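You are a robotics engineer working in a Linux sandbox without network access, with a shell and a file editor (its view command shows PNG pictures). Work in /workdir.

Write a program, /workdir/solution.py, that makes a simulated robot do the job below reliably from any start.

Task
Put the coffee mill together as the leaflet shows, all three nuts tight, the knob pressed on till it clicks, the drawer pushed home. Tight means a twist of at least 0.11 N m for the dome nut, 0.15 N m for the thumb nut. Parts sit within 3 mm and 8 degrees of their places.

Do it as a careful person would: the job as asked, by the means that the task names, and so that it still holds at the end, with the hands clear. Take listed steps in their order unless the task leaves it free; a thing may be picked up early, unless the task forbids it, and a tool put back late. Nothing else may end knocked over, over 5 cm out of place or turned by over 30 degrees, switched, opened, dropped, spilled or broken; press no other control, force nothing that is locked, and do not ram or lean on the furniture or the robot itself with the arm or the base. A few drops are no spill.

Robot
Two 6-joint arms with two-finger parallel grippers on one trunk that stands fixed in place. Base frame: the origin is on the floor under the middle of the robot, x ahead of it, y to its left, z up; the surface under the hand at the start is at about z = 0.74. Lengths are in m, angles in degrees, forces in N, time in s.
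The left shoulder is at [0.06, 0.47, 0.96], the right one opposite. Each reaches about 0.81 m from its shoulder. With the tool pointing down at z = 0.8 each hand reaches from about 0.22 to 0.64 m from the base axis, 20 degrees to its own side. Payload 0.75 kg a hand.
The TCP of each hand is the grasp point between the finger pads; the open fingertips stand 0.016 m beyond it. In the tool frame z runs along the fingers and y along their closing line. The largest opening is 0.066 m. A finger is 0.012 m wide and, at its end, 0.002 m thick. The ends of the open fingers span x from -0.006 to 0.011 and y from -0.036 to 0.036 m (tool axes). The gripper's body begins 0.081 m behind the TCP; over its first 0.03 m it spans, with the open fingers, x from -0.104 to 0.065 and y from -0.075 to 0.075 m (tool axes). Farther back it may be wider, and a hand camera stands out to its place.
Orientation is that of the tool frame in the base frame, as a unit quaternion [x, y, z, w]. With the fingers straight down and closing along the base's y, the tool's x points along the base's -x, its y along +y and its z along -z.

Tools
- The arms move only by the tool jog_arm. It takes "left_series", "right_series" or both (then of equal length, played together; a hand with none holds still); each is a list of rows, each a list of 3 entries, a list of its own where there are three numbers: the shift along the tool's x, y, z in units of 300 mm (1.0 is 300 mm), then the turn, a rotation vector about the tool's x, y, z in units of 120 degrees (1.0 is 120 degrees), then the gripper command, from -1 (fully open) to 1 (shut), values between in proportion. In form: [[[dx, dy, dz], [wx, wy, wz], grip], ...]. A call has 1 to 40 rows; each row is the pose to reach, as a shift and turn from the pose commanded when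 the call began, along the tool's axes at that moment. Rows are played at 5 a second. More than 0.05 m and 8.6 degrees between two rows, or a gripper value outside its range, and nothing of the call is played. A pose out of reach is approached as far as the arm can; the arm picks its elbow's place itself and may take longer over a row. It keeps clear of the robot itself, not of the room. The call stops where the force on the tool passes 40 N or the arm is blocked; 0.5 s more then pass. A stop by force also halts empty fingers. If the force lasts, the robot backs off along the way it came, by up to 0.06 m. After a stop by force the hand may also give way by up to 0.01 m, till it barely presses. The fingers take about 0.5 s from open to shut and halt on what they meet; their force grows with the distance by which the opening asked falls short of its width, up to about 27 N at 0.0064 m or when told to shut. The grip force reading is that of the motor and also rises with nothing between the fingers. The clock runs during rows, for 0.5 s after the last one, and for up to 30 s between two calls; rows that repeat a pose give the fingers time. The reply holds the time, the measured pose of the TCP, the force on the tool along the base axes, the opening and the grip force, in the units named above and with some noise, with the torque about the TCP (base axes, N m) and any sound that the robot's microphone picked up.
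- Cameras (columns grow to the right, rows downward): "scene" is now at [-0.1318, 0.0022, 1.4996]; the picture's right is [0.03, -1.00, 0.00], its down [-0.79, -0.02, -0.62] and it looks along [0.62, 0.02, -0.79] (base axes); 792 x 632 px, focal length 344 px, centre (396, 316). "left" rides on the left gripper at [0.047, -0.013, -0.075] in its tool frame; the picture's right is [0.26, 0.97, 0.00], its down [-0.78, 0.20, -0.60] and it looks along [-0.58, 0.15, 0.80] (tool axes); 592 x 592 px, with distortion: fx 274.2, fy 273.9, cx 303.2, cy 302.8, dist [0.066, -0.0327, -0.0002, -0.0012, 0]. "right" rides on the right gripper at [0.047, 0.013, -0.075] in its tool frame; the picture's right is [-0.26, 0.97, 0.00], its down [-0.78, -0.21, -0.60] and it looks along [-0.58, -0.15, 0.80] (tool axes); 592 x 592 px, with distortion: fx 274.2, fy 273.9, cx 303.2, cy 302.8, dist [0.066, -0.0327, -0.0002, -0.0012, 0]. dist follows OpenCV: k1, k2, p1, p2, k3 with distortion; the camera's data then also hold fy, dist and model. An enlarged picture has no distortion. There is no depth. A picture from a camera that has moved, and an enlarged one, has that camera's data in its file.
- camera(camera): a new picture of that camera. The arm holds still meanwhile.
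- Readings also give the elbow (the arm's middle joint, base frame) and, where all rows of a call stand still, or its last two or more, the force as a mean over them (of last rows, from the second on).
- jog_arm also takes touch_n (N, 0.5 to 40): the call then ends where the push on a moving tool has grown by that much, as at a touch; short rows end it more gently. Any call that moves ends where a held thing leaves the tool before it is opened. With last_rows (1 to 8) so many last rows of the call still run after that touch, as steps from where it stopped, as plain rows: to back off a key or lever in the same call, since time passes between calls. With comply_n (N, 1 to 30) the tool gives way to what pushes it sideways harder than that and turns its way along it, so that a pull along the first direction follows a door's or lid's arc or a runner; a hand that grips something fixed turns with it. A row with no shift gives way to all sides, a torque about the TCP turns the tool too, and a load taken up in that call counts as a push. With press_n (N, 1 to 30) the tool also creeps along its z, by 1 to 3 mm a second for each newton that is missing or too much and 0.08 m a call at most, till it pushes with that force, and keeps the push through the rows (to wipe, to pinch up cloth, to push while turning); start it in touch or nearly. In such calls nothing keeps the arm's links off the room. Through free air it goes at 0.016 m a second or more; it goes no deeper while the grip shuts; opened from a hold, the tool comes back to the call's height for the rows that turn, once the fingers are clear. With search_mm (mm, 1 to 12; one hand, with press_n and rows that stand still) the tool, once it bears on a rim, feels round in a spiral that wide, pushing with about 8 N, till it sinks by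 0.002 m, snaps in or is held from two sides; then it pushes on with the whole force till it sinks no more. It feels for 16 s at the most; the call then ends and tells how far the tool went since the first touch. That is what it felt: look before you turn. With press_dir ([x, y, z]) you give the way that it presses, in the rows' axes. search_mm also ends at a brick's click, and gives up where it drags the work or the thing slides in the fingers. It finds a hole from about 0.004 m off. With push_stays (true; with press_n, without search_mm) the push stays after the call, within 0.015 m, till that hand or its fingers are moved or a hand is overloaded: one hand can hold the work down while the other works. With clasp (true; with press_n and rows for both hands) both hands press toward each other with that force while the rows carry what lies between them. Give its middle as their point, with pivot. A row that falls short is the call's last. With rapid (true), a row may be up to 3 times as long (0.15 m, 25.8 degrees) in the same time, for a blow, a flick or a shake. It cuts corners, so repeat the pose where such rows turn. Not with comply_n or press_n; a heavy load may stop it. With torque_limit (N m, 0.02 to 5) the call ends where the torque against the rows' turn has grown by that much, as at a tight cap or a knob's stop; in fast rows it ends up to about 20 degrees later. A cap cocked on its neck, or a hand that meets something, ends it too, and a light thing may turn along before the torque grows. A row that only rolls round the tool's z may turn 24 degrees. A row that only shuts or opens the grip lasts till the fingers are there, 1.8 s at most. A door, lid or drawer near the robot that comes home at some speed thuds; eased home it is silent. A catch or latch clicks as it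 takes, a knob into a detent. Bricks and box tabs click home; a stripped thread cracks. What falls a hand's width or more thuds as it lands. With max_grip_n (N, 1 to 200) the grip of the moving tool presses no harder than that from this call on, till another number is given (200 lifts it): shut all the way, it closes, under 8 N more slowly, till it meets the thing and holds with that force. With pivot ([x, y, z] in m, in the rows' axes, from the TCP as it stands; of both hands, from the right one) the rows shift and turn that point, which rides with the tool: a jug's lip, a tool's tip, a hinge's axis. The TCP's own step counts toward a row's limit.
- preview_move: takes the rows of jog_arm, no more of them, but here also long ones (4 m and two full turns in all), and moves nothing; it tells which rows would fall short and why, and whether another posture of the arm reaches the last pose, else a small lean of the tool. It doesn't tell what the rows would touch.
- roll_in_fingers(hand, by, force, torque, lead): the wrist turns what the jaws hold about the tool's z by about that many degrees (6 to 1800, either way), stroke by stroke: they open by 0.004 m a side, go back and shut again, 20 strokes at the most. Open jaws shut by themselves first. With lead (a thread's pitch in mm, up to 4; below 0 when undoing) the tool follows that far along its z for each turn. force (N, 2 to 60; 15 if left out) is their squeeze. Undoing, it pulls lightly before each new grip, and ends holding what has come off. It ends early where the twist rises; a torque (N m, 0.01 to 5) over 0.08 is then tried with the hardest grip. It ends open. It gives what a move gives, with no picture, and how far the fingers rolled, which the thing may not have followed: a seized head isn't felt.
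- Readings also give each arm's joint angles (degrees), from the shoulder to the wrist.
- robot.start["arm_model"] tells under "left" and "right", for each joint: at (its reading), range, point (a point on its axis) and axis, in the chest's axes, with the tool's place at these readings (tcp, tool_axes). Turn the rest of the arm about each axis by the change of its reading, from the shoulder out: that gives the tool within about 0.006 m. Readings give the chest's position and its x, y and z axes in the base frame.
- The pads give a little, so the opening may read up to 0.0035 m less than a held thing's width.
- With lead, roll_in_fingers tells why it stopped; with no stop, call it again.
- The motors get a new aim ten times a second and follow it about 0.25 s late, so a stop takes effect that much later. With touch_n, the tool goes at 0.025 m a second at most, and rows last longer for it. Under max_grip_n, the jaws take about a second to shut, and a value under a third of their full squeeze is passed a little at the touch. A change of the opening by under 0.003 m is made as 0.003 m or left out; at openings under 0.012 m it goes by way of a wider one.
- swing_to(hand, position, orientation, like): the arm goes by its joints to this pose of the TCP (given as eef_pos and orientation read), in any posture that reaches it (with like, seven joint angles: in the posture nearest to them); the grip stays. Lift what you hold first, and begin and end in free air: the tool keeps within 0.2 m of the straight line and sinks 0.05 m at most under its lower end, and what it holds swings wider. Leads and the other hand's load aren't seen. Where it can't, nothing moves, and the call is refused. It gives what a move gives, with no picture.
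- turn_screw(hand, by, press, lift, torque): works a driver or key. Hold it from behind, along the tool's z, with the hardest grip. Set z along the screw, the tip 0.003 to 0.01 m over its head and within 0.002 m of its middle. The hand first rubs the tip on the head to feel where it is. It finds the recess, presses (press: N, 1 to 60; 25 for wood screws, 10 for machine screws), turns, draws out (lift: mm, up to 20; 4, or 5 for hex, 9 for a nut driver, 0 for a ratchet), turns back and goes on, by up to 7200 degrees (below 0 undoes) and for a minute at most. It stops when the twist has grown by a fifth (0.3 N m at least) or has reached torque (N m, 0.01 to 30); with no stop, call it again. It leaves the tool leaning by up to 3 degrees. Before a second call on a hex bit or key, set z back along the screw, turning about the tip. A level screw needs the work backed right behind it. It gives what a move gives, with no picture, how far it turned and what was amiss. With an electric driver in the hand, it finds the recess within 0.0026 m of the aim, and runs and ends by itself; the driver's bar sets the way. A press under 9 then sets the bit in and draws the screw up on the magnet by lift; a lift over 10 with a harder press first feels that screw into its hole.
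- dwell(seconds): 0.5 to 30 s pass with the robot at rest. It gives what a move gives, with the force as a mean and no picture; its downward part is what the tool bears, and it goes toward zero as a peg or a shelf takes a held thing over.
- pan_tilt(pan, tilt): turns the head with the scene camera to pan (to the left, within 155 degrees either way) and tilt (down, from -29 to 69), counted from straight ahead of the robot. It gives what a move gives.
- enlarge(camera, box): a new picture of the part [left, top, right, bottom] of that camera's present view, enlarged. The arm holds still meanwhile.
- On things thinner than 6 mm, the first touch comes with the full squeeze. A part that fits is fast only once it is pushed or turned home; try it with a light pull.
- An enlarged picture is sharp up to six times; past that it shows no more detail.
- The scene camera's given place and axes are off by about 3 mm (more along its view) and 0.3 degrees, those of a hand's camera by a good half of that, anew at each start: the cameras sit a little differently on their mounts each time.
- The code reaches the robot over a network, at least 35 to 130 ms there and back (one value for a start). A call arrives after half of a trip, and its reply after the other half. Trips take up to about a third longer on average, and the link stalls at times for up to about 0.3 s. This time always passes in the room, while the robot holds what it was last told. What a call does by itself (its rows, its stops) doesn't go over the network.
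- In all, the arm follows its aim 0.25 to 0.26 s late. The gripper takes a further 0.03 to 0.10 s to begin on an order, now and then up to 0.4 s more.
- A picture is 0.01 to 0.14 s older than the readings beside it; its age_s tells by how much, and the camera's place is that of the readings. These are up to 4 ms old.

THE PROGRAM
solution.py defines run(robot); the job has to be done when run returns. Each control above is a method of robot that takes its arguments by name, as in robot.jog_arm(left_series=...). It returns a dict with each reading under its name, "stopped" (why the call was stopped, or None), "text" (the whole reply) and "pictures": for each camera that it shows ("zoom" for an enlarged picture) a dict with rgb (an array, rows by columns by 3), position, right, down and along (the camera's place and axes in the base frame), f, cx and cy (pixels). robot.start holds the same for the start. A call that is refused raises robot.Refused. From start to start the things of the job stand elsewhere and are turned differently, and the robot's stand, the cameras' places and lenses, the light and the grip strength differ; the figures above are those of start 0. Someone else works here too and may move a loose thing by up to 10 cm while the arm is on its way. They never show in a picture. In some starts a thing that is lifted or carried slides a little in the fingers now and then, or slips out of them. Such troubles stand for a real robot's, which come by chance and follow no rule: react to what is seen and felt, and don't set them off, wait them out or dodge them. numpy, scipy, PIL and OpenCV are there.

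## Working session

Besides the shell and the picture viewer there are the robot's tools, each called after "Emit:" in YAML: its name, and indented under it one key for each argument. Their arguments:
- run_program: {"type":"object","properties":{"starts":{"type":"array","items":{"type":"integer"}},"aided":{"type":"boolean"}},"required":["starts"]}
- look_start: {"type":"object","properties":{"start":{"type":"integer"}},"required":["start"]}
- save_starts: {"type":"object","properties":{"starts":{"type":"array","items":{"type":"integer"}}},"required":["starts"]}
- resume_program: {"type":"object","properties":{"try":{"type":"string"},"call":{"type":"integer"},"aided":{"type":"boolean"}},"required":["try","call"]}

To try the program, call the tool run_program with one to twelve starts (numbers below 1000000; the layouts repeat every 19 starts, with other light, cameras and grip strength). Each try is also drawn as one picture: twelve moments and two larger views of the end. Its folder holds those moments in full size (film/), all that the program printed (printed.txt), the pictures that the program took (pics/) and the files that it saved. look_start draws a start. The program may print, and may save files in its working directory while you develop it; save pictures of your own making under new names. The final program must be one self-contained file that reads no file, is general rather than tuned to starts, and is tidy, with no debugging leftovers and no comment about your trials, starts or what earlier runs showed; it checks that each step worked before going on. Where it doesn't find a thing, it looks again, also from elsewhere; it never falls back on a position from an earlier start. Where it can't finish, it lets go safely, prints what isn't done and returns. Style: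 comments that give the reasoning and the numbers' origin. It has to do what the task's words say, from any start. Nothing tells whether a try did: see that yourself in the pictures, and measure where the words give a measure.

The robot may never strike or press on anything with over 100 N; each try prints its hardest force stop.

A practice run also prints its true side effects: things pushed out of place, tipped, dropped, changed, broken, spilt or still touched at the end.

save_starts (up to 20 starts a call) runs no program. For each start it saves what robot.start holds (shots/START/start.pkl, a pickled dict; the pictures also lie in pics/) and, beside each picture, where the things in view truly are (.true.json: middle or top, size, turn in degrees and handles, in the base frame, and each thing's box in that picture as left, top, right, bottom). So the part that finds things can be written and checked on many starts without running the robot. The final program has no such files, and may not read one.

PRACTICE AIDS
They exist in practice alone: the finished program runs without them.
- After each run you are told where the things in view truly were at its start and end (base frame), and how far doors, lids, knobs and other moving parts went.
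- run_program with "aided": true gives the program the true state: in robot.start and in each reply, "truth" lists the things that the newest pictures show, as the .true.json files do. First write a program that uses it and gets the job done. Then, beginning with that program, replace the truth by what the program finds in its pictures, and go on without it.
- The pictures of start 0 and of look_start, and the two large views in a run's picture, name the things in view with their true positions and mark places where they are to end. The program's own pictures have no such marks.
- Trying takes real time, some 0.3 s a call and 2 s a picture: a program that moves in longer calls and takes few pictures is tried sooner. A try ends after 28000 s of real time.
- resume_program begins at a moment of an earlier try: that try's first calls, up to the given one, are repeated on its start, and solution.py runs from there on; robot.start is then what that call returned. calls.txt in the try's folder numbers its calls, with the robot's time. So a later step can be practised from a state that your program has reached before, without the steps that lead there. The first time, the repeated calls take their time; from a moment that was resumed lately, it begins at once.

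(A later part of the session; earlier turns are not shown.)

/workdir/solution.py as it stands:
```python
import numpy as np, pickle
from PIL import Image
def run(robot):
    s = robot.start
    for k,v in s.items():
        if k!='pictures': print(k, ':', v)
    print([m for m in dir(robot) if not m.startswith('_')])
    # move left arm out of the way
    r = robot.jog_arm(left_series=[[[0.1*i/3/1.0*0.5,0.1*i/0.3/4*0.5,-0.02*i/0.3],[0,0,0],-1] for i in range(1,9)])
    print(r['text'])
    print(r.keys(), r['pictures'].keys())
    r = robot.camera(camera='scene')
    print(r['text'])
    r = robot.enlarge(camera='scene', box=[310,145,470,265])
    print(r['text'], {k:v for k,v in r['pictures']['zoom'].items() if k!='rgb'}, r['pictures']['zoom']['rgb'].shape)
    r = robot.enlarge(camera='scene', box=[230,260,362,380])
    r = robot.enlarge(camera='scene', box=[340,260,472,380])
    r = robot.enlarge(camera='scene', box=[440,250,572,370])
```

View /workdir/runs/002_start0/pics/003_zoom.png

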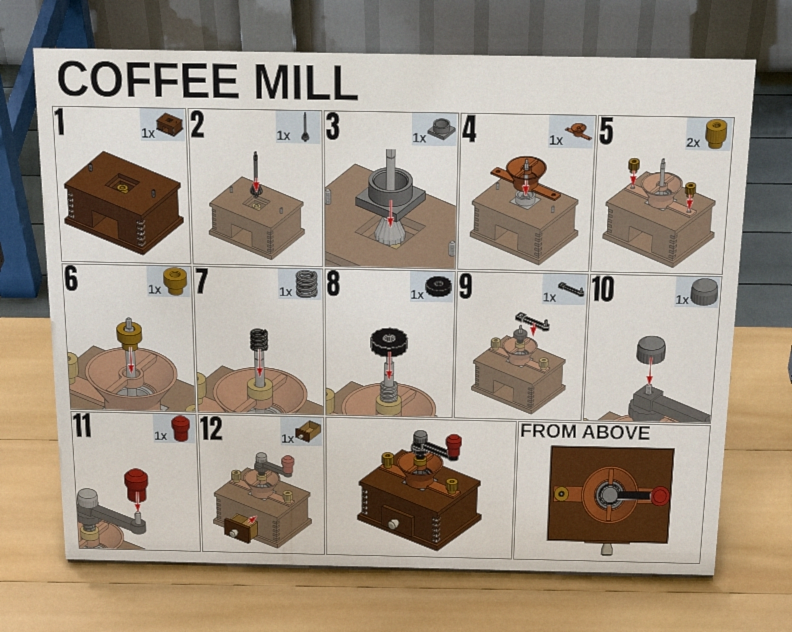

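View /workdir/runs/002_start0/pics/004_zoom.png

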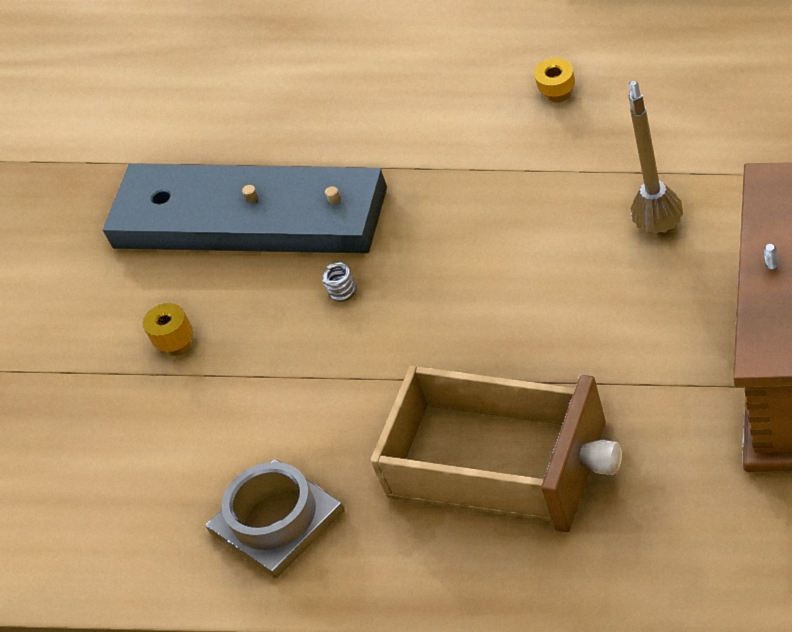

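View /workdir/runs/002_start0/pics/005_zoom.png

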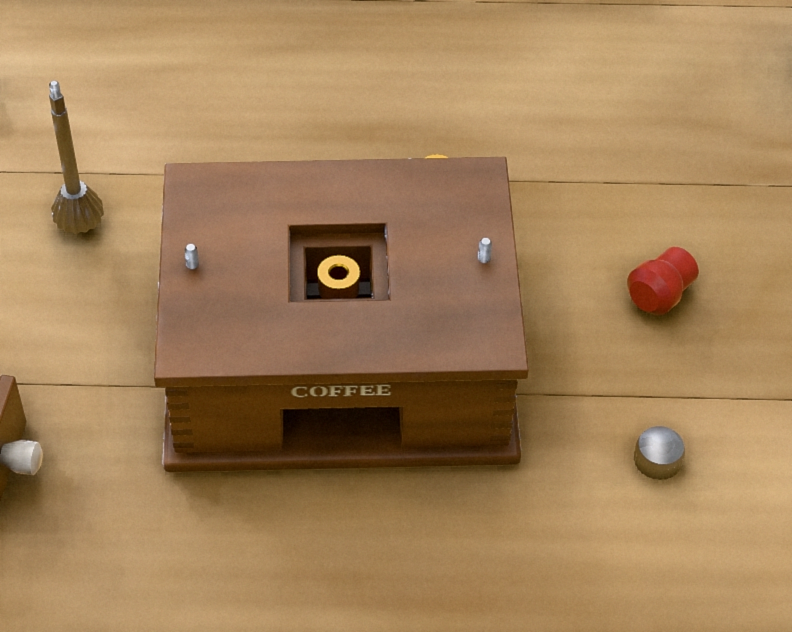

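View /workdir/runs/002_start0/film.png

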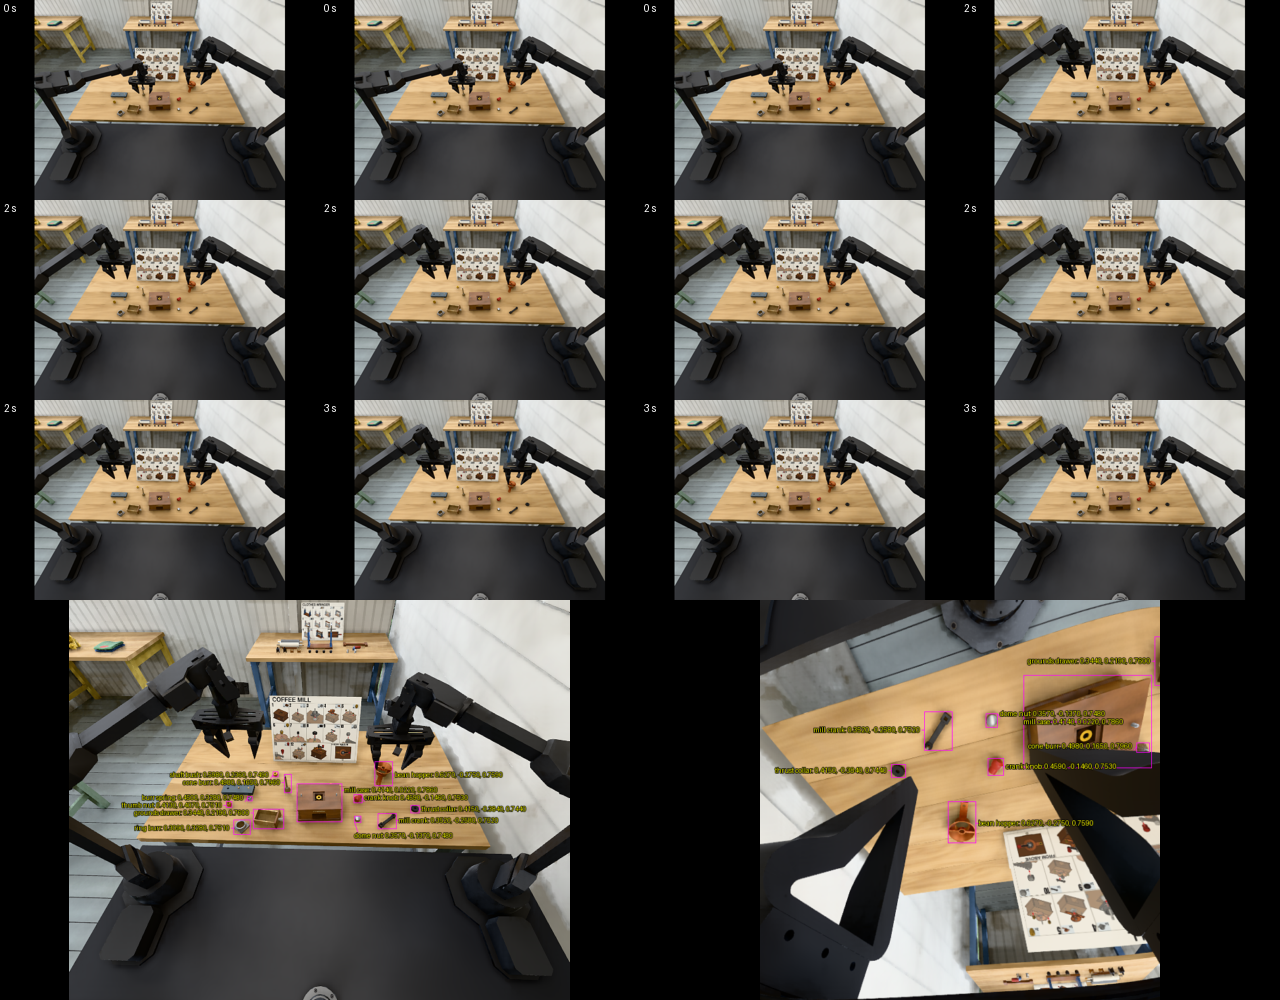

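```bash
cd /workdir && cat > /tmp/t1.py <<'EOF'
import json, pickle, numpy as np
for s in range(19):
    things={}
    for c in ['scene','left','right']:
        d=json.load(open(f'shots/{s}/pics/000_{c}.true.json'))
        for t in d['things']:
            things[(t['name'],tuple(t['centre']))]=t
    st=pickle.load(open(f'shots/{s}/start.pkl','rb'))
    print('start',s, st['left_eef_pos'], st['right_eef_pos'], st['chest position'], st['head pan, tilt'], st['pictures']['scene']['position'], st['pictures']['scene']['f'], st['arm_model']['left']['point'][0], st['pictures']['left']['f'])
    print('   '+'; '.join(f"{k[0].split()[-1] if 'burr' not in k[0] or 'spring' in k[0] else k[0].split()[0]} {t['centre'][0]:.2f},{t['centre'][1]:.2f} y{t['yaw']:.0f}"+(f" T{t['tilt']}" if t['tilt'] else '')+(f" z{t['foot_top_z'][0]}" if t['foot_top_z'][0]!=0.74 else '') for k,t in sorted(things.items())))
EOF
python3 /tmp/t1.py
```

```text
start 0 [0.3329, 0.1198, 0.986] [0.3084, -0.1743, 1.0939] [-0.0, -0.0, 0.9599] [1.7, 51.9] [-0.1318  0.0022  1.4996] 343.6 [0.06, 0.47, -0.048] 274.2
   hopper 0.63,-0.28 y-20; spring 0.45,0.33 y-17; cone 0.50,0.17 y35; knob 0.46,-0.15 y-41 T81 z0.737; nut 0.36,-0.14 y158; drawer 0.34,0.22 y-8; case 0.41,0.02 y-87; crank 0.35,-0.26 y-51; block 0.50,0.39 y-90; ring 0.31,0.33 y58; bush 0.60,0.24 y125; collar 0.41,-0.38 y-62; nut 0.41,0.41 y20
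start 1 [0.3526, 0.0335, 1.0203] [0.3495, -0.2302, 1.076] [0.0001, 0.0, 0.96] [6.5, 63.6] [-0.145   0.0071  1.4854] 310.6 [0.06, 0.47, -0.0481] 274.2
   hopper 0.40,-0.27 y-110; spring 0.32,0.23 y91; cone 0.43,0.29 y-53; knob 0.58,-0.42 y148 T81 z0.737; nut 0.52,-0.28 y28; drawer 0.56,-0.08 y72; case 0.37,0.01 y111; crank 0.56,0.03 y112; ring 0.57,0.14 y68; bush 0.50,0.52 y-99; collar 0.60,-0.22 y178; nut 0.50,0.26 y-94; nut 0.65,-0.18 y68
start 2 [0.3322, 0.124, 1.0335] [0.3269, -0.1361, 1.0107] [0.0, -0.0002, 0.9601] [4.8, 50.7] [-0.1308  0.0064  1.5013] 392.8 [0.06, 0.47, -0.048] 274.2
   hopper 0.49,-0.10 y-128; spring 0.52,0.54 y-86; cone 0.32,0.41 y-38; knob 0.32,-0.31 y131 T81 z0.737; nut 0.43,-0.23 y-169; drawer 0.53,0.29 y-117; case 0.48,0.10 y176; crank 0.35,-0.10 y95; ring 0.35,0.29 y177; bush 0.43,0.29 y62; collar 0.33,-0.02 y-98; nut 0.31,0.14 y129; nut 0.64,-0.14 y122
start 3 [0.3454, 0.0786, 1.008] [0.3664, -0.203, 1.0397] [-0.0, 0.0001, 0.9601] [5.4, 56.2] [-0.1366  0.0066  1.494 ] 397.3 [0.06, 0.47, -0.048] 274.2
   hopper 0.51,-0.17 y-65; spring 0.46,0.35 y177; cone 0.48,0.49 y144; knob 0.31,-0.02 y138 T81 z0.737; nut 0.45,-0.35 y97; drawer 0.39,0.47 y-1; case 0.51,0.06 y36; crank 0.33,-0.28 y-12; block 0.50,0.39 y-90; ring 0.30,0.11 y173; bush 0.44,0.30 y14; collar 0.32,-0.40 y82; nut 0.41,-0.30 y33; nut 0.44,0.24 y76
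start 4 [0.2874, -0.0335, 0.9833] [0.3959, -0.4706, 1.0367] [0.0001, -0.0, 0.96] [-0.1, 54.0] [-1.339e-01 -2.000e-04  1.497e+00] 367.5 [0.06, 0.47, -0.0481] 274.2
   hopper 0.44,-0.13 y-118; spring 0.23,0.42 y64; leaflet 0.65,0.04 y-87; knob 0.33,-0.46 y-166 T81 z0.737; nut 0.41,-0.27 y-42; drawer 0.36,0.16 y-118; case 0.25,-0.14 y85; crank 0.48,0.05 y-111; ring 0.38,0.06 y27; bush 0.50,0.30 y-16; collar 0.35,-0.37 y122; nut 0.26,0.17 y140; nut 0.48,0.14 y135
start 5 [0.3312, 0.1245, 0.986] [0.3104, -0.1712, 1.0555] [-0.0001, -0.0, 0.96] [1.4, 49.1] [-0.1292  0.0019  1.5033] 355.5 [0.06, 0.47, -0.0481] 274.2
   hopper 0.48,-0.14 y68; spring 0.28,0.38 y-59; leaflet 0.70,0.06 y-88; cone 0.29,0.32 y-91 T96 z0.724; knob 0.32,0.07 y-102 T81 z0.737; nut 0.34,-0.28 y-152; drawer 0.38,0.48 y90; case 0.50,0.10 y90; crank 0.30,-0.16 y116; block 0.39,0.33 y-80; ring 0.37,0.17 y-164; bush 0.53,0.45 y167; collar 0.45,-0.28 y43; nut 0.26,0.07 y132; nut 0.37,-0.04 y-21
start 6 [0.3166, 0.1592, 1.0468] [0.3156, -0.1608, 1.0326] [0.0001, -0.0002, 0.96] [16.8, 57.0] [-0.14    0.0202  1.4931] 368.9 [0.06, 0.47, -0.048] 274.2
   hopper 0.56,-0.07 y0; spring 0.42,0.29 y-160; cone 0.42,0.57 y66; knob 0.41,-0.28 y-146 T81 z0.737; nut 0.50,-0.20 y-145; drawer 0.52,0.25 y24; case 0.45,0.10 y-3; crank 0.50,-0.28 y69; ring 0.66,0.42 y76; bush 0.35,0.40 y147; collar 0.34,-0.02 y-12; nut 0.37,0.24 y146; nut 0.56,-0.16 y-37
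start 7 [0.34, 0.101, 1.0271] [0.3621, -0.2101, 1.0525] [-0.0, -0.0, 0.9598] [0.5, 43.7] [-1.2470e-01  7.0000e-04  1.5108e+00] 319.3 [0.06, 0.47, -0.048] 274.2
   hopper 0.46,-0.20 y-4; spring 0.53,0.48 y-67; leaflet 0.73,0.10 y-78; cone 0.55,0.28 y103; knob 0.51,-0.05 y54 T81 z0.737; nut 0.53,-0.29 y-44; drawer 0.45,0.29 y-95; case 0.45,0.12 y82; crank 0.41,-0.34 y141; ring 0.32,0.14 y41; bush 0.53,0.41 y149; collar 0.33,-0.10 y-149; nut 0.32,0.06 y74; nut 0.33,0.26 y-63
start 8 [0.3357, 0.1124, 1.0112] [0.357, -0.2176, 1.0267] [-0.0001, -0.0, 0.9599] [-3.5, 63.4] [-0.1445 -0.0039  1.4857] 325.1 [0.06, 0.47, -0.048] 274.2
   hopper 0.54,-0.20 y170; cone 0.43,0.44 y-79; knob 0.50,-0.43 y-70 T81 z0.737; nut 0.33,-0.41 y-48; drawer 0.51,0.21 y117; case 0.43,0.04 y-2; crank 0.32,-0.09 y25; block 0.50,0.39 y-90; ring 0.33,0.29 y-37; bush 0.56,0.45 y-99; collar 0.33,-0.30 y-112; nut 0.37,0.41 y-153; nut 0.40,-0.18 y-144
start 9 [0.3376, 0.1075, 1.0232] [0.3556, -0.2205, 1.0621] [-0.0002, -0.0, 0.9603] [-1.9, 52.8] [-0.1328 -0.0025  1.4984] 309.8 [0.06, 0.47, -0.048] 274.2
   hopper 0.52,-0.17 y-92; spring 0.30,0.10 y52; cone 0.57,0.35 y76; knob 0.60,-0.17 y-115 T81 z0.737; nut 0.42,-0.12 y-50; drawer 0.41,0.23 y92; case 0.46,0.07 y-176; crank 0.36,-0.21 y41; block 0.50,0.39 y-90; ring 0.54,0.27 y-13; bush 0.58,0.19 y136; collar 0.42,-0.32 y48; nut 0.35,0.29 y-2; nut 0.45,-0.42 y161
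start 10 [0.3432, 0.0873, 1.0165] [0.3531, -0.2251, 1.0125] [-0.0, 0.0, 0.9601] [5.4, 53.8] [-0.134   0.0068  1.4971] 353.4 [0.06, 0.47, -0.048] 274.2
   hopper 0.58,-0.15 y-106; spring 0.35,0.42 y-25; cone 0.32,0.23 y-180; knob 0.36,-0.27 y96 T81 z0.737; nut 0.41,-0.39 y132; drawer 0.58,0.28 y-176; case 0.48,0.07 y-150; crank 0.44,-0.21 y82; block 0.50,0.39 y-90; ring 0.70,0.41 y-103; bush 0.38,0.32 y-21; collar 0.30,-0.36 y127; nut 0.37,-0.20 y-97; nut 0.47,0.28 y78
start 11 [0.3499, 0.0534, 0.9852] [0.4001, -0.3008, 1.0835] [0.0001, -0.0001, 0.9602] [-4.3, 41.7] [-0.1234 -0.0064  1.5138] 315.2 [0.06, 0.47, -0.048] 274.2
   hopper 0.62,-0.29 y42; spring 0.52,0.54 y-179; cone 0.34,0.31 y96; knob 0.35,-0.33 y111 T81 z0.737; nut 0.34,-0.04 y13; drawer 0.44,0.30 y-139; case 0.52,0.08 y87; crank 0.43,-0.19 y-117; ring 0.38,0.44 y38; bush 0.56,0.28 y-45; collar 0.49,-0.30 y161; nut 0.39,0.06 y146; nut 0.63,0.19 y68
start 12 [0.3308, 0.1275, 1.0365] [0.3253, -0.1397, 1.0439] [0.0001, -0.0, 0.96] [-4.3, 53.5] [-0.1336 -0.0055  1.4976] 376.7 [0.06, 0.47, -0.048] 274.2
   hopper 0.57,-0.18 y79; spring 0.58,0.13 y-111; cone 0.50,0.23 y68; knob 0.34,-0.01 y-109 T81 z0.737; nut 0.43,-0.20 y63; drawer 0.39,0.26 y112; case 0.50,0.02 y169; crank 0.39,-0.36 y175; block 0.50,0.39 y-90; ring 0.62,0.34 y-69; bush 0.39,0.14 y101; collar 0.42,-0.27 y-96; nut 0.29,0.08 y62; nut 0.40,0.37 y80
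start 13 [0.3857, 0.1619, 0.9862] [0.3141, -0.1636, 1.1035] [-0.0, 0.0002, 0.96] [4.5, 48.0] [-0.1284  0.0062  1.5049] 370.7 [0.06, 0.47, -0.048] 274.2
   hopper 0.56,-0.24 y93; spring 0.33,0.20 y-173; leaflet 0.80,0.06 y-84; cone 0.35,0.39 y-128; knob 0.41,-0.16 y-130 T81 z0.737; nut 0.33,-0.14 y-27; drawer 0.34,0.07 y22; case 0.53,0.06 y110; crank 0.51,-0.41 y-50; block 0.50,0.44 y-90; ring 0.50,0.29 y54; bush 0.40,0.22 y-12; collar 0.60,-0.09 y-17; nut 0.28,-0.18 y89; nut 0.47,0.20 y-174
start 14 [0.3373, 0.106, 0.984] [0.3638, -0.2062, 1.0433] [-0.0001, -0.0, 0.96] [9.4, 60.1] [-0.1414  0.0108  1.4894] 362.5 [0.06, 0.47, -0.048] 274.2
   hopper 0.37,-0.08 y88; spring 0.41,0.48 y103; leaflet 0.74,0.12 y-88; cone 0.54,0.51 y1; knob 0.30,-0.25 y171 T81 z0.737; nut 0.26,-0.07 y106; drawer 0.40,0.29 y104; case 0.46,0.11 y-89; crank 0.32,0.09 y133; block 0.45,0.44 y-90; ring 0.32,0.51 y27; bush 0.27,0.34 y-46; collar 0.55,-0.30 y-112; nut 0.53,-0.04 y175; nut 0.59,0.28 y-150
start 15 [0.3404, 0.0975, 0.9859] [0.3127, -0.1666, 1.0634] [0.0, -0.0001, 0.9599] [0.0, 48.5] [-0.1287 -0.      1.5041] 321.4 [0.06, 0.47, -0.0481] 274.2
   hopper 0.61,-0.28 y165; spring 0.60,0.31 y121; leaflet 0.75,0.16 y-91; cone 0.61,0.17 y-30; knob 0.36,-0.35 y111 T81 z0.737; nut 0.31,-0.14 y134; drawer 0.40,0.29 y81; case 0.40,0.07 y45; crank 0.45,-0.18 y-92; block 0.50,0.44 y-90; ring 0.60,0.37 y19; bush 0.42,0.38 y27; collar 0.42,-0.40 y-125; nut 0.33,0.54 y-148; nut 0.61,0.02 y86
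start 16 [0.3729, 0.6517, 0.9729] [0.3569, -0.2984, 1.1079] [0.0001, -0.0, 0.96] [-2.1, 44.8] [-0.1256 -0.0029  1.5093] 408.5 [0.06, 0.47, -0.0481] 274.2
   hopper 0.56,-0.21 y-91; spring 0.55,0.40 y40; cone 0.58,0.33 y69; knob 0.31,-0.46 y111 T81 z0.737; nut 0.33,-0.21 y23; drawer 0.49,0.25 y-84; case 0.46,0.00 y-92; crank 0.41,-0.20 y147; block 0.50,0.39 y-90; ring 0.58,0.11 y-156; bush 0.37,0.22 y-56; collar 0.46,-0.29 y-140; nut 0.41,0.36 y-143; nut 0.64,-0.02 y-32
start 17 [0.2808, 0.0725, 1.0685] [0.2629, -0.1225, 1.088] [0.0, 0.0001, 0.96] [9.2, 49.1] [-0.1302  0.0124  1.5034] 329.2 [0.06, 0.47, -0.048] 274.2
   hopper 0.43,-0.26 y-12; spring 0.43,0.47 y-85 z0.756; cone 0.34,0.43 y148; knob 0.33,-0.02 y-172 T81 z0.737; nut 0.51,-0.41 y-62; drawer 0.71,0.32 y-40; case 0.51,0.08 y-92; crank 0.30,0.09 y-57; ring 0.57,0.23 y-72; bush 0.38,0.24 y63; collar 0.40,-0.38 y-116; nut 0.29,0.17 y22; nut 0.50,-0.06 y-66
start 18 [0.3375, 0.1061, 1.0086] [0.262, -0.1239, 1.0708] [0.0001, -0.0, 0.96] [-3.0, 53.4] [-0.1334 -0.0039  1.4977] 401.6 [0.06, 0.47, -0.0481] 274.2
   hopper 0.58,-0.14 y-126; spring 0.41,0.34 y-67; cone 0.40,0.25 y126; knob 0.35,-0.06 y-30 T81 z0.737; nut 0.43,-0.16 y79; drawer 0.60,0.28 y160; case 0.49,0.09 y155; crank 0.49,0.26 y71; ring 0.54,0.57 y133; bush 0.34,0.40 y66; collar 0.43,-0.30 y-23; nut 0.35,-0.01 y-31; nut 0.35,0.06 y-13
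```

```bash
cd /workdir && mkdir -p dev && cat > /tmp/t2.py <<'EOF'
import pickle, numpy as np
from PIL import Image
ims=[]
for s in range(19):
    st=pickle.load(open(f'shots/{s}/start.pkl','rb'))
    im=Image.fromarray(st['pictures']['scene']['rgb']).crop((146,130,646,430))
    ims.append(im)
for k in range(2):
    W=Image.new('RGB',(1500,1200))
    for i,im in enumerate(ims[k*12:(k+1)*12]):
        W.paste(im,((i%3)*500,(i//3)*300))
    W.save(f'dev/m{k}.png')
EOF
python3 /tmp/t2.py
```

```text
(no output)
```

View /workdir/dev/m0.png

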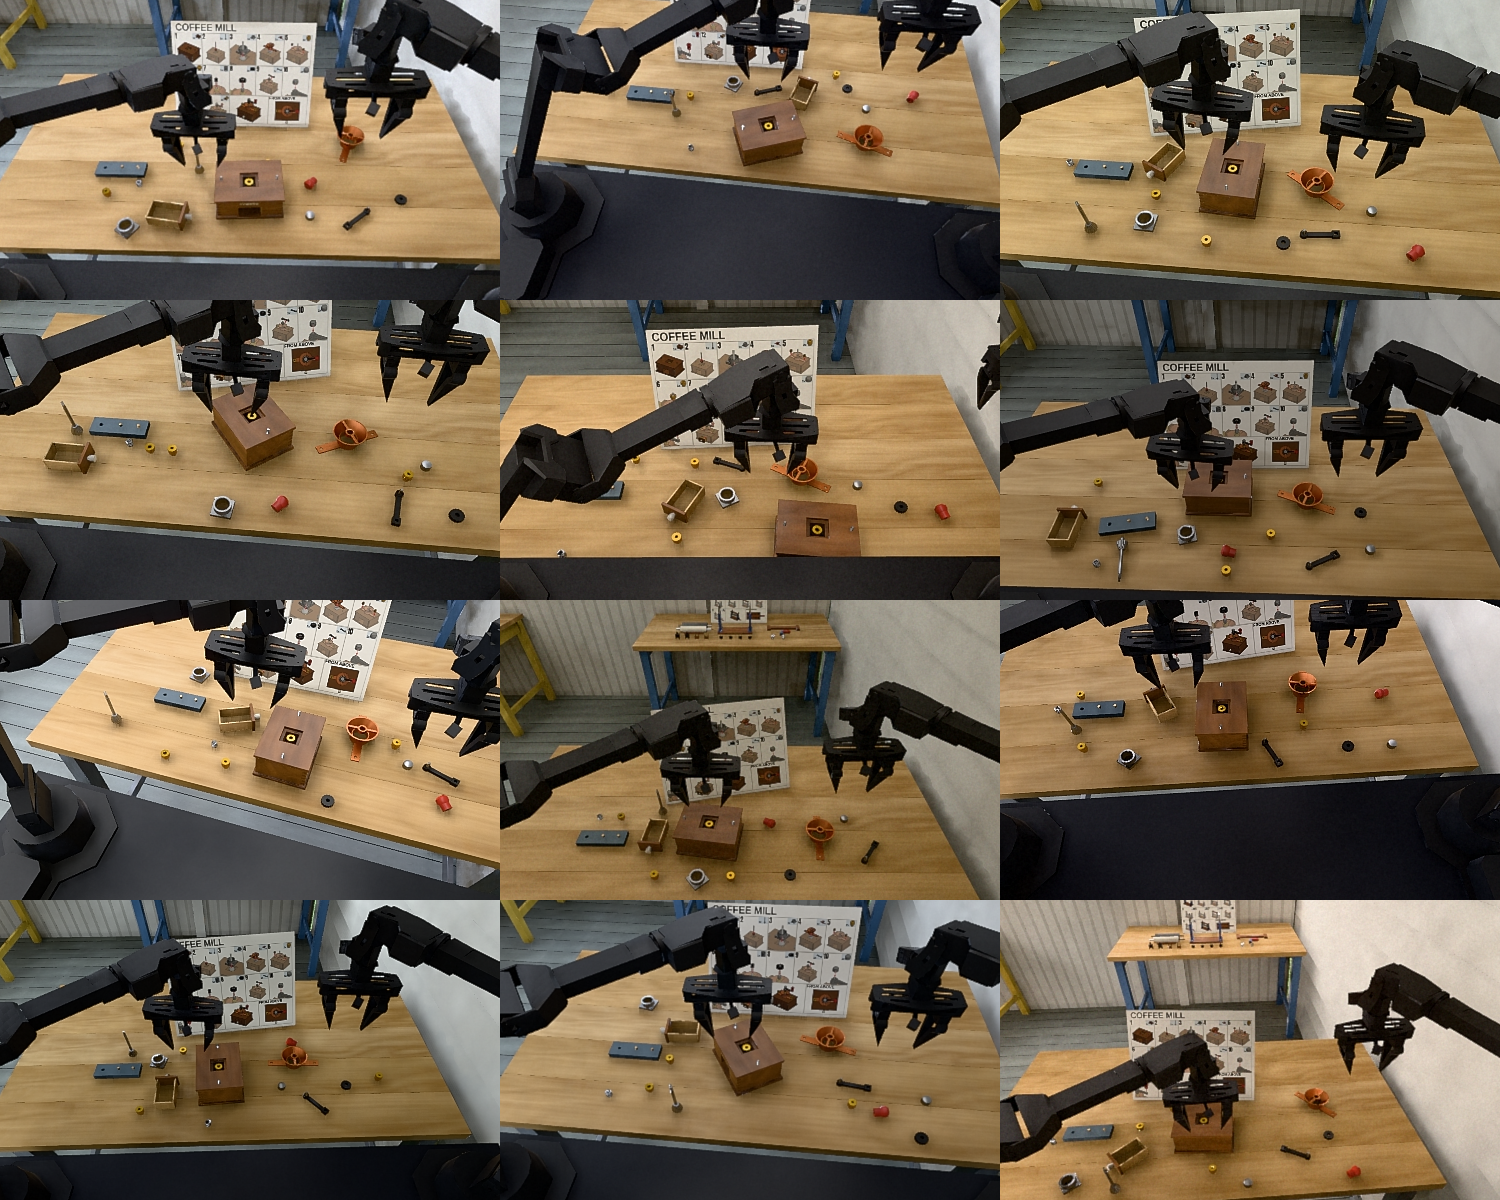

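View /workdir/dev/m1.png

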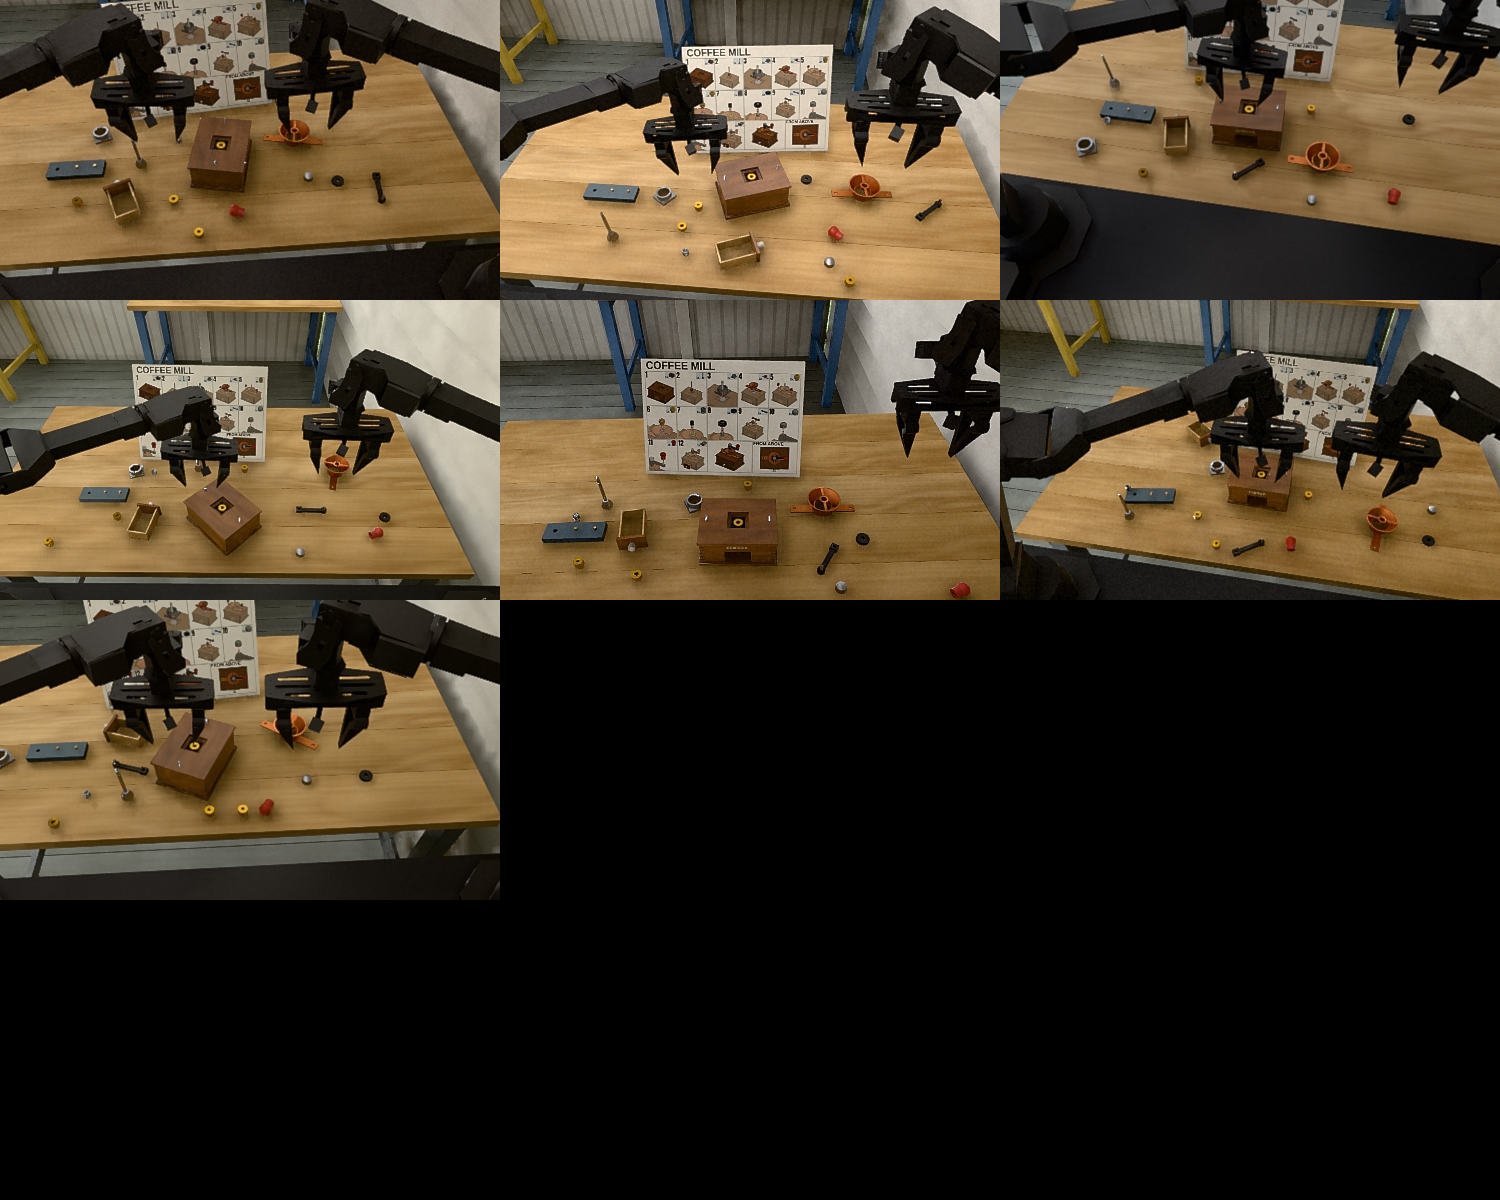

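```bash
mkdir -p /workdir/dev /workdir/src && cd /workdir && cat > dev/base.py <<'EOF'
import numpy as np, pickle, time, cv2
from scipy.spatial.transform import Rotation as Rot
np.set_printoptions(precision=4, suppress=True, linewidth=200)
def rv(v): return Rot.from_rotvec(v).as_matrix()
def logR(R): return Rot.from_matrix(R).as_rotvec()
def T(R,p):
    M=np.eye(4); M[:3,:3]=R; M[:3,3]=p; return M
def inv(M): return T(M[:3,:3].T,-M[:3,:3].T@M[:3,3])
DOWN=np.diag([-1.,1,-1])
def Rz(a): return rv([0,0,np.radians(a)])
def Ry(a): return rv([0,np.radians(a),0])
def Rx(a): return rv([np.radians(a),0,0])
IDX=[0,1,3,4,5,6]
class Kin:
    def __init__(s,start,side):
        m=start['arm_model'][side]
        s.q0=np.radians(np.array(m['at'])[IDX]); c=np.array(start['chest position'])
        s.pt=np.array(m['point'])[IDX]+c; s.ax=np.array(m['axis'])[IDX]; s.ax/=np.linalg.norm(s.ax,axis=1)[:,None]
        s.rng=np.radians(np.array(m['range'])[IDX])
        R=Rot.from_matrix(np.array(m['tool_axes']).T).as_matrix()
        s.T0=T(R,np.array(m['tcp'])+c)
    def fk(s,q,jac=False):
        M=np.eye(4); A=[];P=[]
        for i in range(6):
            A.append(M[:3,:3]@s.ax[i]); P.append(M[:3,:3]@s.pt[i]+M[:3,3])
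            R=rv(s.ax[i]*(q[i]-s.q0[i])); M=M@T(R,s.pt[i]-R@s.pt[i])
        M=M@s.T0
        if not jac: return M
        A=np.array(A);P=np.array(P)
        return M,np.vstack([np.cross(A,M[:3,3]-P).T,A.T])
    def ik(s,M,q):
        q=q.copy()
        for _ in range(60):
            F,J=s.fk(q,True)
            e=np.r_[M[:3,3]-F[:3,3],logR(M[:3,:3]@F[:3,:3].T)]
            if np.abs(e).max()<1e-7: break
            d=np.linalg.solve(J.T@J+1e-6*np.eye(6),J.T@e)
            q+=d*min(1,0.4/np.abs(d).max())
        return q
class Arm:
    def __init__(s,robot,side,log):
        s.robot=robot; s.side=side; s.kin=Kin(robot.start,side) if 'arm_model' in robot.start else None
        s.log=log; s.grip=-1; s.note(robot.start); s.cmd=s.pose.copy()
    def note(s,r):
        s.r=r
        s.pose=T(Rot.from_quat(r[s.side+'_orientation']).as_matrix(),r[s.side+'_eef_pos'])
        s.q=np.radians(np.array(r[s.side+'_joint angles'])[IDX]); s.f=np.array(r[s.side+'_wrist_force'])
    def rows(s,poses,grip=None):
        if grip is not None: s.grip=grip
        I=inv(s.cmd); out=[]
        for M in poses:
            D=I@M
            out.append([(D[:3,3]/0.3).tolist(),(np.degrees(logR(D[:3,:3]))/120).tolist(),float(s.grip)])
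        return out
    def play(s,poses,grip=None,**kw):
        r=s.robot.jog_arm(**{s.side+'_series':s.rows(poses,grip)},**kw)
        s.cmd=poses[-1].copy(); s.note(r)
        s.log.append(dict(side=s.side,cmd=s.cmd.copy(),r={k:v for k,v in r.items() if k!='pictures'}))
        return r
    def line(s,M,step=0.03,ang=7,A=None):
        A=s.cmd if A is None else A
        w=logR(M[:3,:3]@A[:3,:3].T); d=M[:3,3]-A[:3,3]
        n=int(max(1,np.ceil(np.linalg.norm(d)/step),np.ceil(np.degrees(np.linalg.norm(w))/ang)))
        return [T(rv(w*k/n)@A[:3,:3],A[:3,3]+d*k/n) for k in range(1,n+1)]
    def go(s,M,step=0.03,hold=0,**kw):
        L=s.line(M,step)+[M]*hold
        for i in range(0,len(L),40): r=s.play(L[i:i+40],**kw)
        return r
    def err(s):
        return np.r_[(s.pose[:3,3]-s.cmd[:3,3])*1000,np.degrees(logR(s.pose[:3,:3]@s.cmd[:3,:3].T))]
EOF
cat > /tmp/t3.py <<'EOF'
import sys; sys.path.insert(0,'/workdir/dev')
from base import *
st=pickle.load(open('/workdir/shots/0/start.pkl','rb'))
k=Kin(st,'left')
print(k.fk(np.radians([46.9, 1.0, 73.9, 0.0, 107.3, 46.9])))
for s in [1,4,16]:
    s2=pickle.load(open(f'/workdir/shots/{s}/start.pkl','rb'))
    k2=Kin(s2,'left')
    print(k.fk(k2.q0)[:3,3], s2['left_eef_pos'], np.degrees(k2.q0))
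    print(k2.fk(np.zeros(6)))
    print({kk:v for kk,v in s2['pictures']['left'].items() if kk!='rgb'})
    P=T(Rot.from_quat(s2['left_orientation']).as_matrix(),s2['left_eef_pos']); c=s2['pictures']['left']
    print(inv(P)@T(np.array([c['right'],c['down'],c['along']]).T,c['position']))
M,J=k.fk(np.zeros(6),True); print(J)
EOF
python3 /tmp/t3.py
```

```text
[[-0.9997 -0.0004 -0.0254  0.297 ]
 [-0.0011  0.9996  0.028   0.2168]
 [ 0.0254  0.0281 -0.9993  1.1374]
 [ 0.      0.      0.      1.    ]]
[0.3527 0.0334 1.0201] [0.3526, 0.0335, 1.0203] [ 56.16  39.2   38.27   0.02 103.42  56.02]
[[ 1.      0.0009 -0.0008  0.1195]
 [-0.0009  1.     -0.      0.47  ]
 [ 0.0008  0.      1.      1.7597]
 [ 0.      0.      0.      1.    ]]
{'position': array([0.3073, 0.0196, 1.0963]), 'right': array([-0.2546,  0.9669,  0.0147]), 'down': array([0.7812, 0.1967, 0.5925]), 'along': array([ 0.57  ,  0.1622, -0.8055]), 'f': 274.2, 'cx': 303.2, 'cy': 302.8, 'fy': 273.9, 'dist': array([ 0.066 , -0.0327, -0.0002, -0.0012,  0.    ]), 'model': 'radial', 'age_s': 0.043}
[[ 0.2566 -0.776  -0.5761  0.0459]
 [ 0.9665  0.2054  0.1537 -0.0131]
 [-0.0011 -0.5963  0.8028 -0.0758]
 [ 0.      0.      0.      1.    ]]
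[ 0.2875 -0.0335  0.9832] [0.2874, -0.0335, 0.9833] [ 65.69  48.28  28.65   0.03 104.03  65.51]
[[ 1.      0.0008 -0.0008  0.1196]
 [-0.0008  1.      0.0001  0.47  ]
 [ 0.0008 -0.0001  1.      1.7597]
 [ 0.      0.      0.      1.    ]]
{'position': array([ 0.24  , -0.046 ,  1.0591]), 'right': array([-0.2532,  0.9673,  0.0167]), 'down': array([0.7814, 0.1943, 0.5929]), 'along': array([ 0.5703,  0.1632, -0.805 ]), 'f': 274.2, 'cx': 303.2, 'cy': 302.8, 'fy': 273.9, 'dist': array([ 0.066 , -0.0327, -0.0002, -0.0012,  0.    ]), 'model': 'radial', 'age_s': 0.042}
[[ 0.2552 -0.7774 -0.5748  0.0478]
 [ 0.9669  0.2054  0.1515 -0.0114]
 [ 0.0003 -0.5944  0.8041 -0.0757]
 [ 0.      0.      0.      1.    ]]
[0.3729 0.6517 0.9727] [0.3729, 0.6517, 0.9729] [-30.14   4.   102.01  -0.05  75.98 -30.16]
[[ 1.      0.001  -0.0008  0.1196]
 [-0.001   1.     -0.0001  0.47  ]
 [ 0.0008  0.0001  1.      1.7598]
 [ 0.      0.      0.      1.    ]]
{'position': array([0.3278, 0.6416, 1.0501]), 'right': array([-0.2552,  0.9669, -0.0073]), 'down': array([0.7937, 0.2138, 0.5694]), 'along': array([ 0.5521,  0.1395, -0.822 ]), 'f': 274.2, 'cx': 303.2, 'cy': 302.8, 'fy': 273.9, 'dist': array([ 0.066 , -0.0327, -0.0002, -0.0012,  0.    ]), 'model': 'radial', 'age_s': 0.098}
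[[ 0.2551 -0.7762 -0.5765  0.0474]
 [ 0.9669  0.2033  0.1541 -0.0115]
 [-0.0024 -0.5967  0.8024 -0.0756]
 [ 0.      0.      0.      1.    ]]
[[-0.0001  0.7997  0.4997 -0.      0.1997 -0.    ]
 [-0.0595  0.      0.      0.0001  0.      0.0001]
 [-0.     -0.0595  0.0001  0.      0.0001  0.    ]
 [ 0.     -0.     -0.      0.     -0.0001  0.    ]
 [ 0.      1.      1.      0.      1.      0.    ]
 [-1.      0.     -0.     -1.      0.     -1.    ]]
```

```bash
cd /workdir && cat > /tmp/t4.py <<'EOF'
import sys; sys.path.insert(0,'/workdir/dev')
from base import *
from PIL import Image
W=Image.new('RGB',(1600,800))
for side in ['left','right']:
  L=[]
  for s in range(19):
    s2=pickle.load(open(f'/workdir/shots/{s}/start.pkl','rb'))
    P=T(Rot.from_quat(s2[side+'_orientation']).as_matrix(),s2[side+'_eef_pos']); c=s2['pictures'][side]
    X=inv(P)@T(np.array([c['right'],c['down'],c['along']]).T,c['position'])
    L.append(np.r_[X[:3,3]*1000,np.degrees(logR(X[:3,:3]))])
    if side=='left' and s<16:
        im=Image.fromarray(c['rgb']).crop((360,235,420,295)).resize((200,200),Image.BICUBIC); W.paste(im,((s%8)*200,(s//8)*400))
        im=Image.fromarray(c['rgb']).crop((180,190,240,250)).resize((200,200),Image.BICUBIC); W.paste(im,((s%8)*200,(s//8)*400+200))
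  L=np.array(L); print(L.mean(0),L.std(0))
  if side=='left': print(L[:16].round(1))
W.save('dev/m0.png')
EOF
python3 /tmp/t4.py
```

```text
[ 47.1457 -12.3845 -75.7056 -31.1451 -23.9406  72.4383] [0.7189 0.5301 0.1474 0.0841 0.0598 0.0596]
[[ 46.4 -12.6 -75.6 -31.2 -23.9  72.4]
 [ 45.9 -13.1 -75.8 -31.2 -23.9  72.4]
 [ 47.4 -11.9 -75.8 -31.1 -23.9  72.5]
 [ 48.  -12.6 -75.6 -31.1 -24.   72.4]
 [ 47.8 -11.4 -75.7 -31.  -23.9  72.5]
 [ 46.4 -13.2 -76.  -31.  -23.9  72.5]
 [ 46.2 -12.3 -75.8 -31.1 -23.9  72.4]
 [ 48.1 -12.4 -75.9 -31.  -24.   72.5]
 [ 47.8 -11.8 -75.8 -31.3 -23.9  72.4]
 [ 47.9 -12.6 -75.5 -31.3 -23.9  72.3]
 [ 46.5 -11.8 -75.9 -31.1 -23.9  72.4]
 [ 46.5 -12.3 -75.8 -31.1 -24.   72.4]
 [ 46.9 -12.9 -75.7 -31.1 -24.   72.4]
 [ 47.4 -13.  -75.6 -31.3 -23.9  72.4]
 [ 47.  -12.  -75.6 -31.1 -23.9  72.4]
 [ 47.9 -12.7 -75.8 -31.1 -23.8  72.4]]
[ 47.165   12.6073 -75.661  -25.6539 -33.3398 100.803 ] [0.8497 0.585  0.1729 0.076  0.0751 0.0631]
```

View /workdir/dev/m0.png

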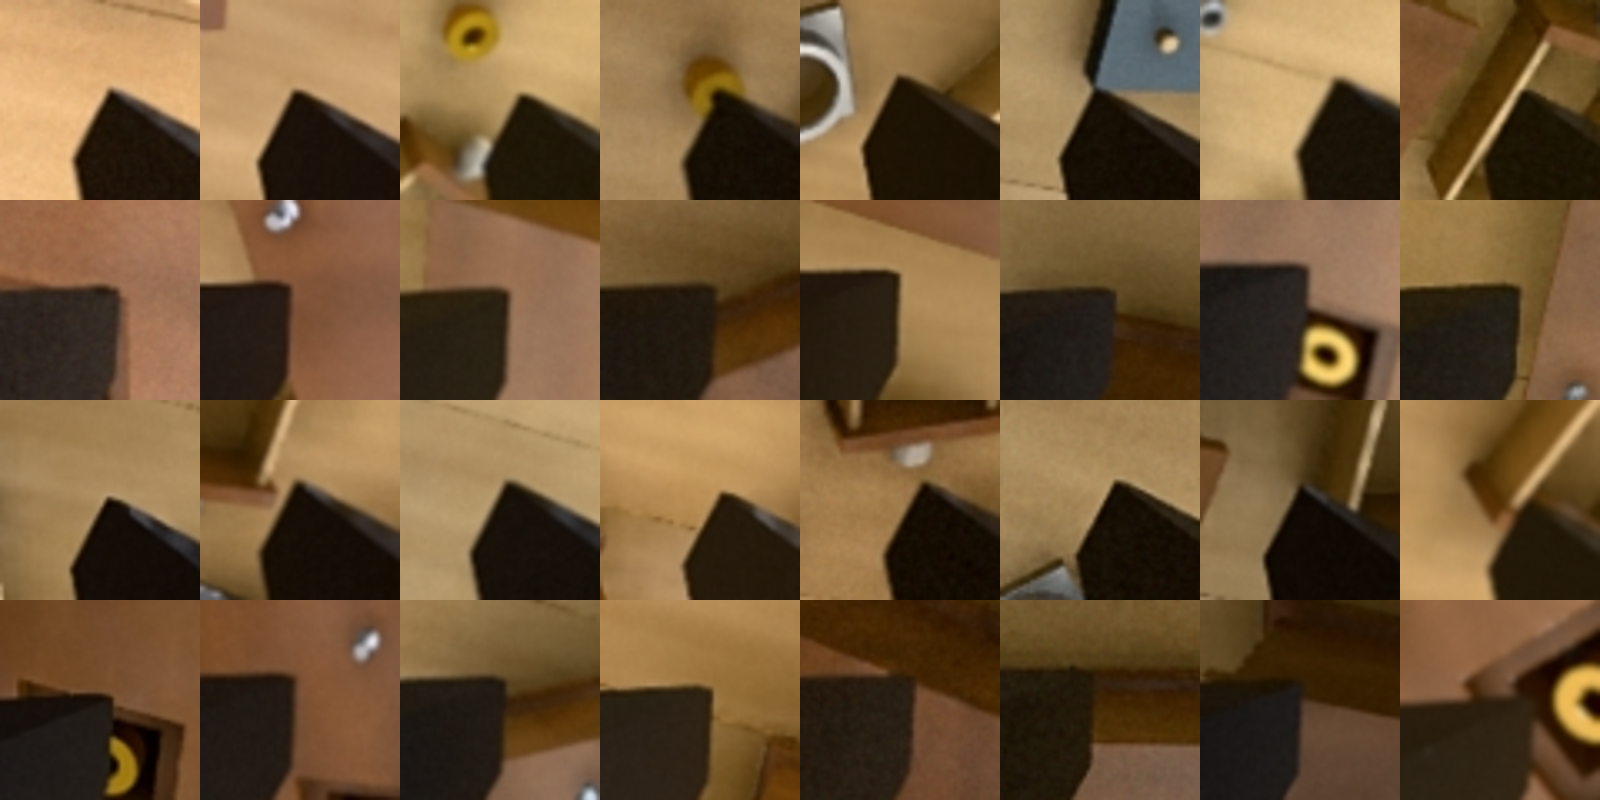

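```bash
cd /workdir && cat >> dev/base.py <<'EOF'
def campose(c): return T(Rot.from_matrix(np.array([c['right'],c['down'],c['along']]).T).as_matrix(),np.array(c['position']))
def proj(c,X,C=None):
    C=campose(c) if C is None else C
    Y=(np.atleast_2d(X)-C[:3,3])@C[:3,:3]; x=Y[:,0]/Y[:,2]; y=Y[:,1]/Y[:,2]
    if 'dist' in c and c['dist'] is not None:
        k1,k2,p1,p2,k3=c['dist']; r=x*x+y*y; g=1+k1*r+k2*r*r+k3*r**3
        x,y=x*g+2*p1*x*y+p2*(r+2*x*x), y*g+p1*(r+2*y*y)+2*p2*x*y
    return np.c_[c['f']*x+c['cx'],c.get('fy',c['f'])*y+c['cy']]
def truth_of(r):
    d={}
    for t in r['truth']:
        n=t['name']
        if n in d: n+='2'
        d[n]=t
    return d
EOF
cat > dev/e1.py <<'EOF'
def run(robot):
    log=[]; pics=[]
    tr=truth_of(robot.start)
    arms={s:Arm(robot,s,log) for s in ['left','right']}
    def snap(side,tag,X=None,half=60):
        r=robot.camera(camera=side); c=r['pictures'][side]; pics.append(dict(tag=tag,side=side,c=c,r={k:v for k,v in r.items() if k!='pictures'}))
        if X is not None:
            u=proj(c,X)[0]; b=[int(u[0]-half),int(u[1]-half),int(u[0]+half),int(u[1]+half)]
            try:
                r=robot.enlarge(camera=side,box=b); pics.append(dict(tag=tag+'_z',side=side,c=r['pictures']['zoom'],r={k:v for k,v in r.items() if k!='pictures'}))
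            except robot.Refused as e: print('refused',e)
    for side,names in [('left',['ring burr','thumb nut','burr spring','shaft bush','cone burr','grounds drawer','mill case']),('right',['mill crank','thrust collar','bean hopper','crank knob','dome nut'])]:
        a=arms[side]; sg=1 if side=='left' else -1
        camT=inv(a.pose)@campose(robot.start['pictures'][side])
        for n in names:
            X=np.array(tr[n]['centre']); big=max(tr[n]['size'])
            az=np.degrees(np.arctan2(X[1]-0.47*sg,X[0]-0.06))
            for tag,R,dist in [('top',Rz(az)@Ry(-8)@Rz(180*0)@DOWN,0.0),('obl',Rz(az)@Ry(-40)@Rz(180)@DOWN,0.0)]:
                if tag=='top':
                    R=Rz(az)@Ry(25)@DOWN; d=R@np.array([-0.45,0,0.9]); dist=0.16+big*0.5
                else:
                    R=Rz(az)@Ry(-25)@DOWN; d=R@np.array([-0.6,0,0.8]); dist=0.24+big*0.4
                d/=np.linalg.norm(d)
                p=X-d*dist-R@camT[:3,3]
                up=a.cmd.copy(); up[2,3]=max(up[2,3],0.93); a.go(up)
                a.go(T(R,[p[0],p[1],max(p[2],0.93)])); r=a.go(T(R,p))
                print(n,tag,p,a.err().round(1),r['stopped'])
                snap(side,n+'_'+tag,X,half=min(140,max(50,274*big*0.6/dist+25)))
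        up=a.cmd.copy(); up[2,3]=1.0; a.go(up); a.go(T(DOWN,[0.3,0.45*sg,1.05]))
    pickle.dump((log,pics),open('e1.pkl','wb'))
EOF
cat dev/base.py dev/e1.py > solution.py
```

```text
(no output)
```

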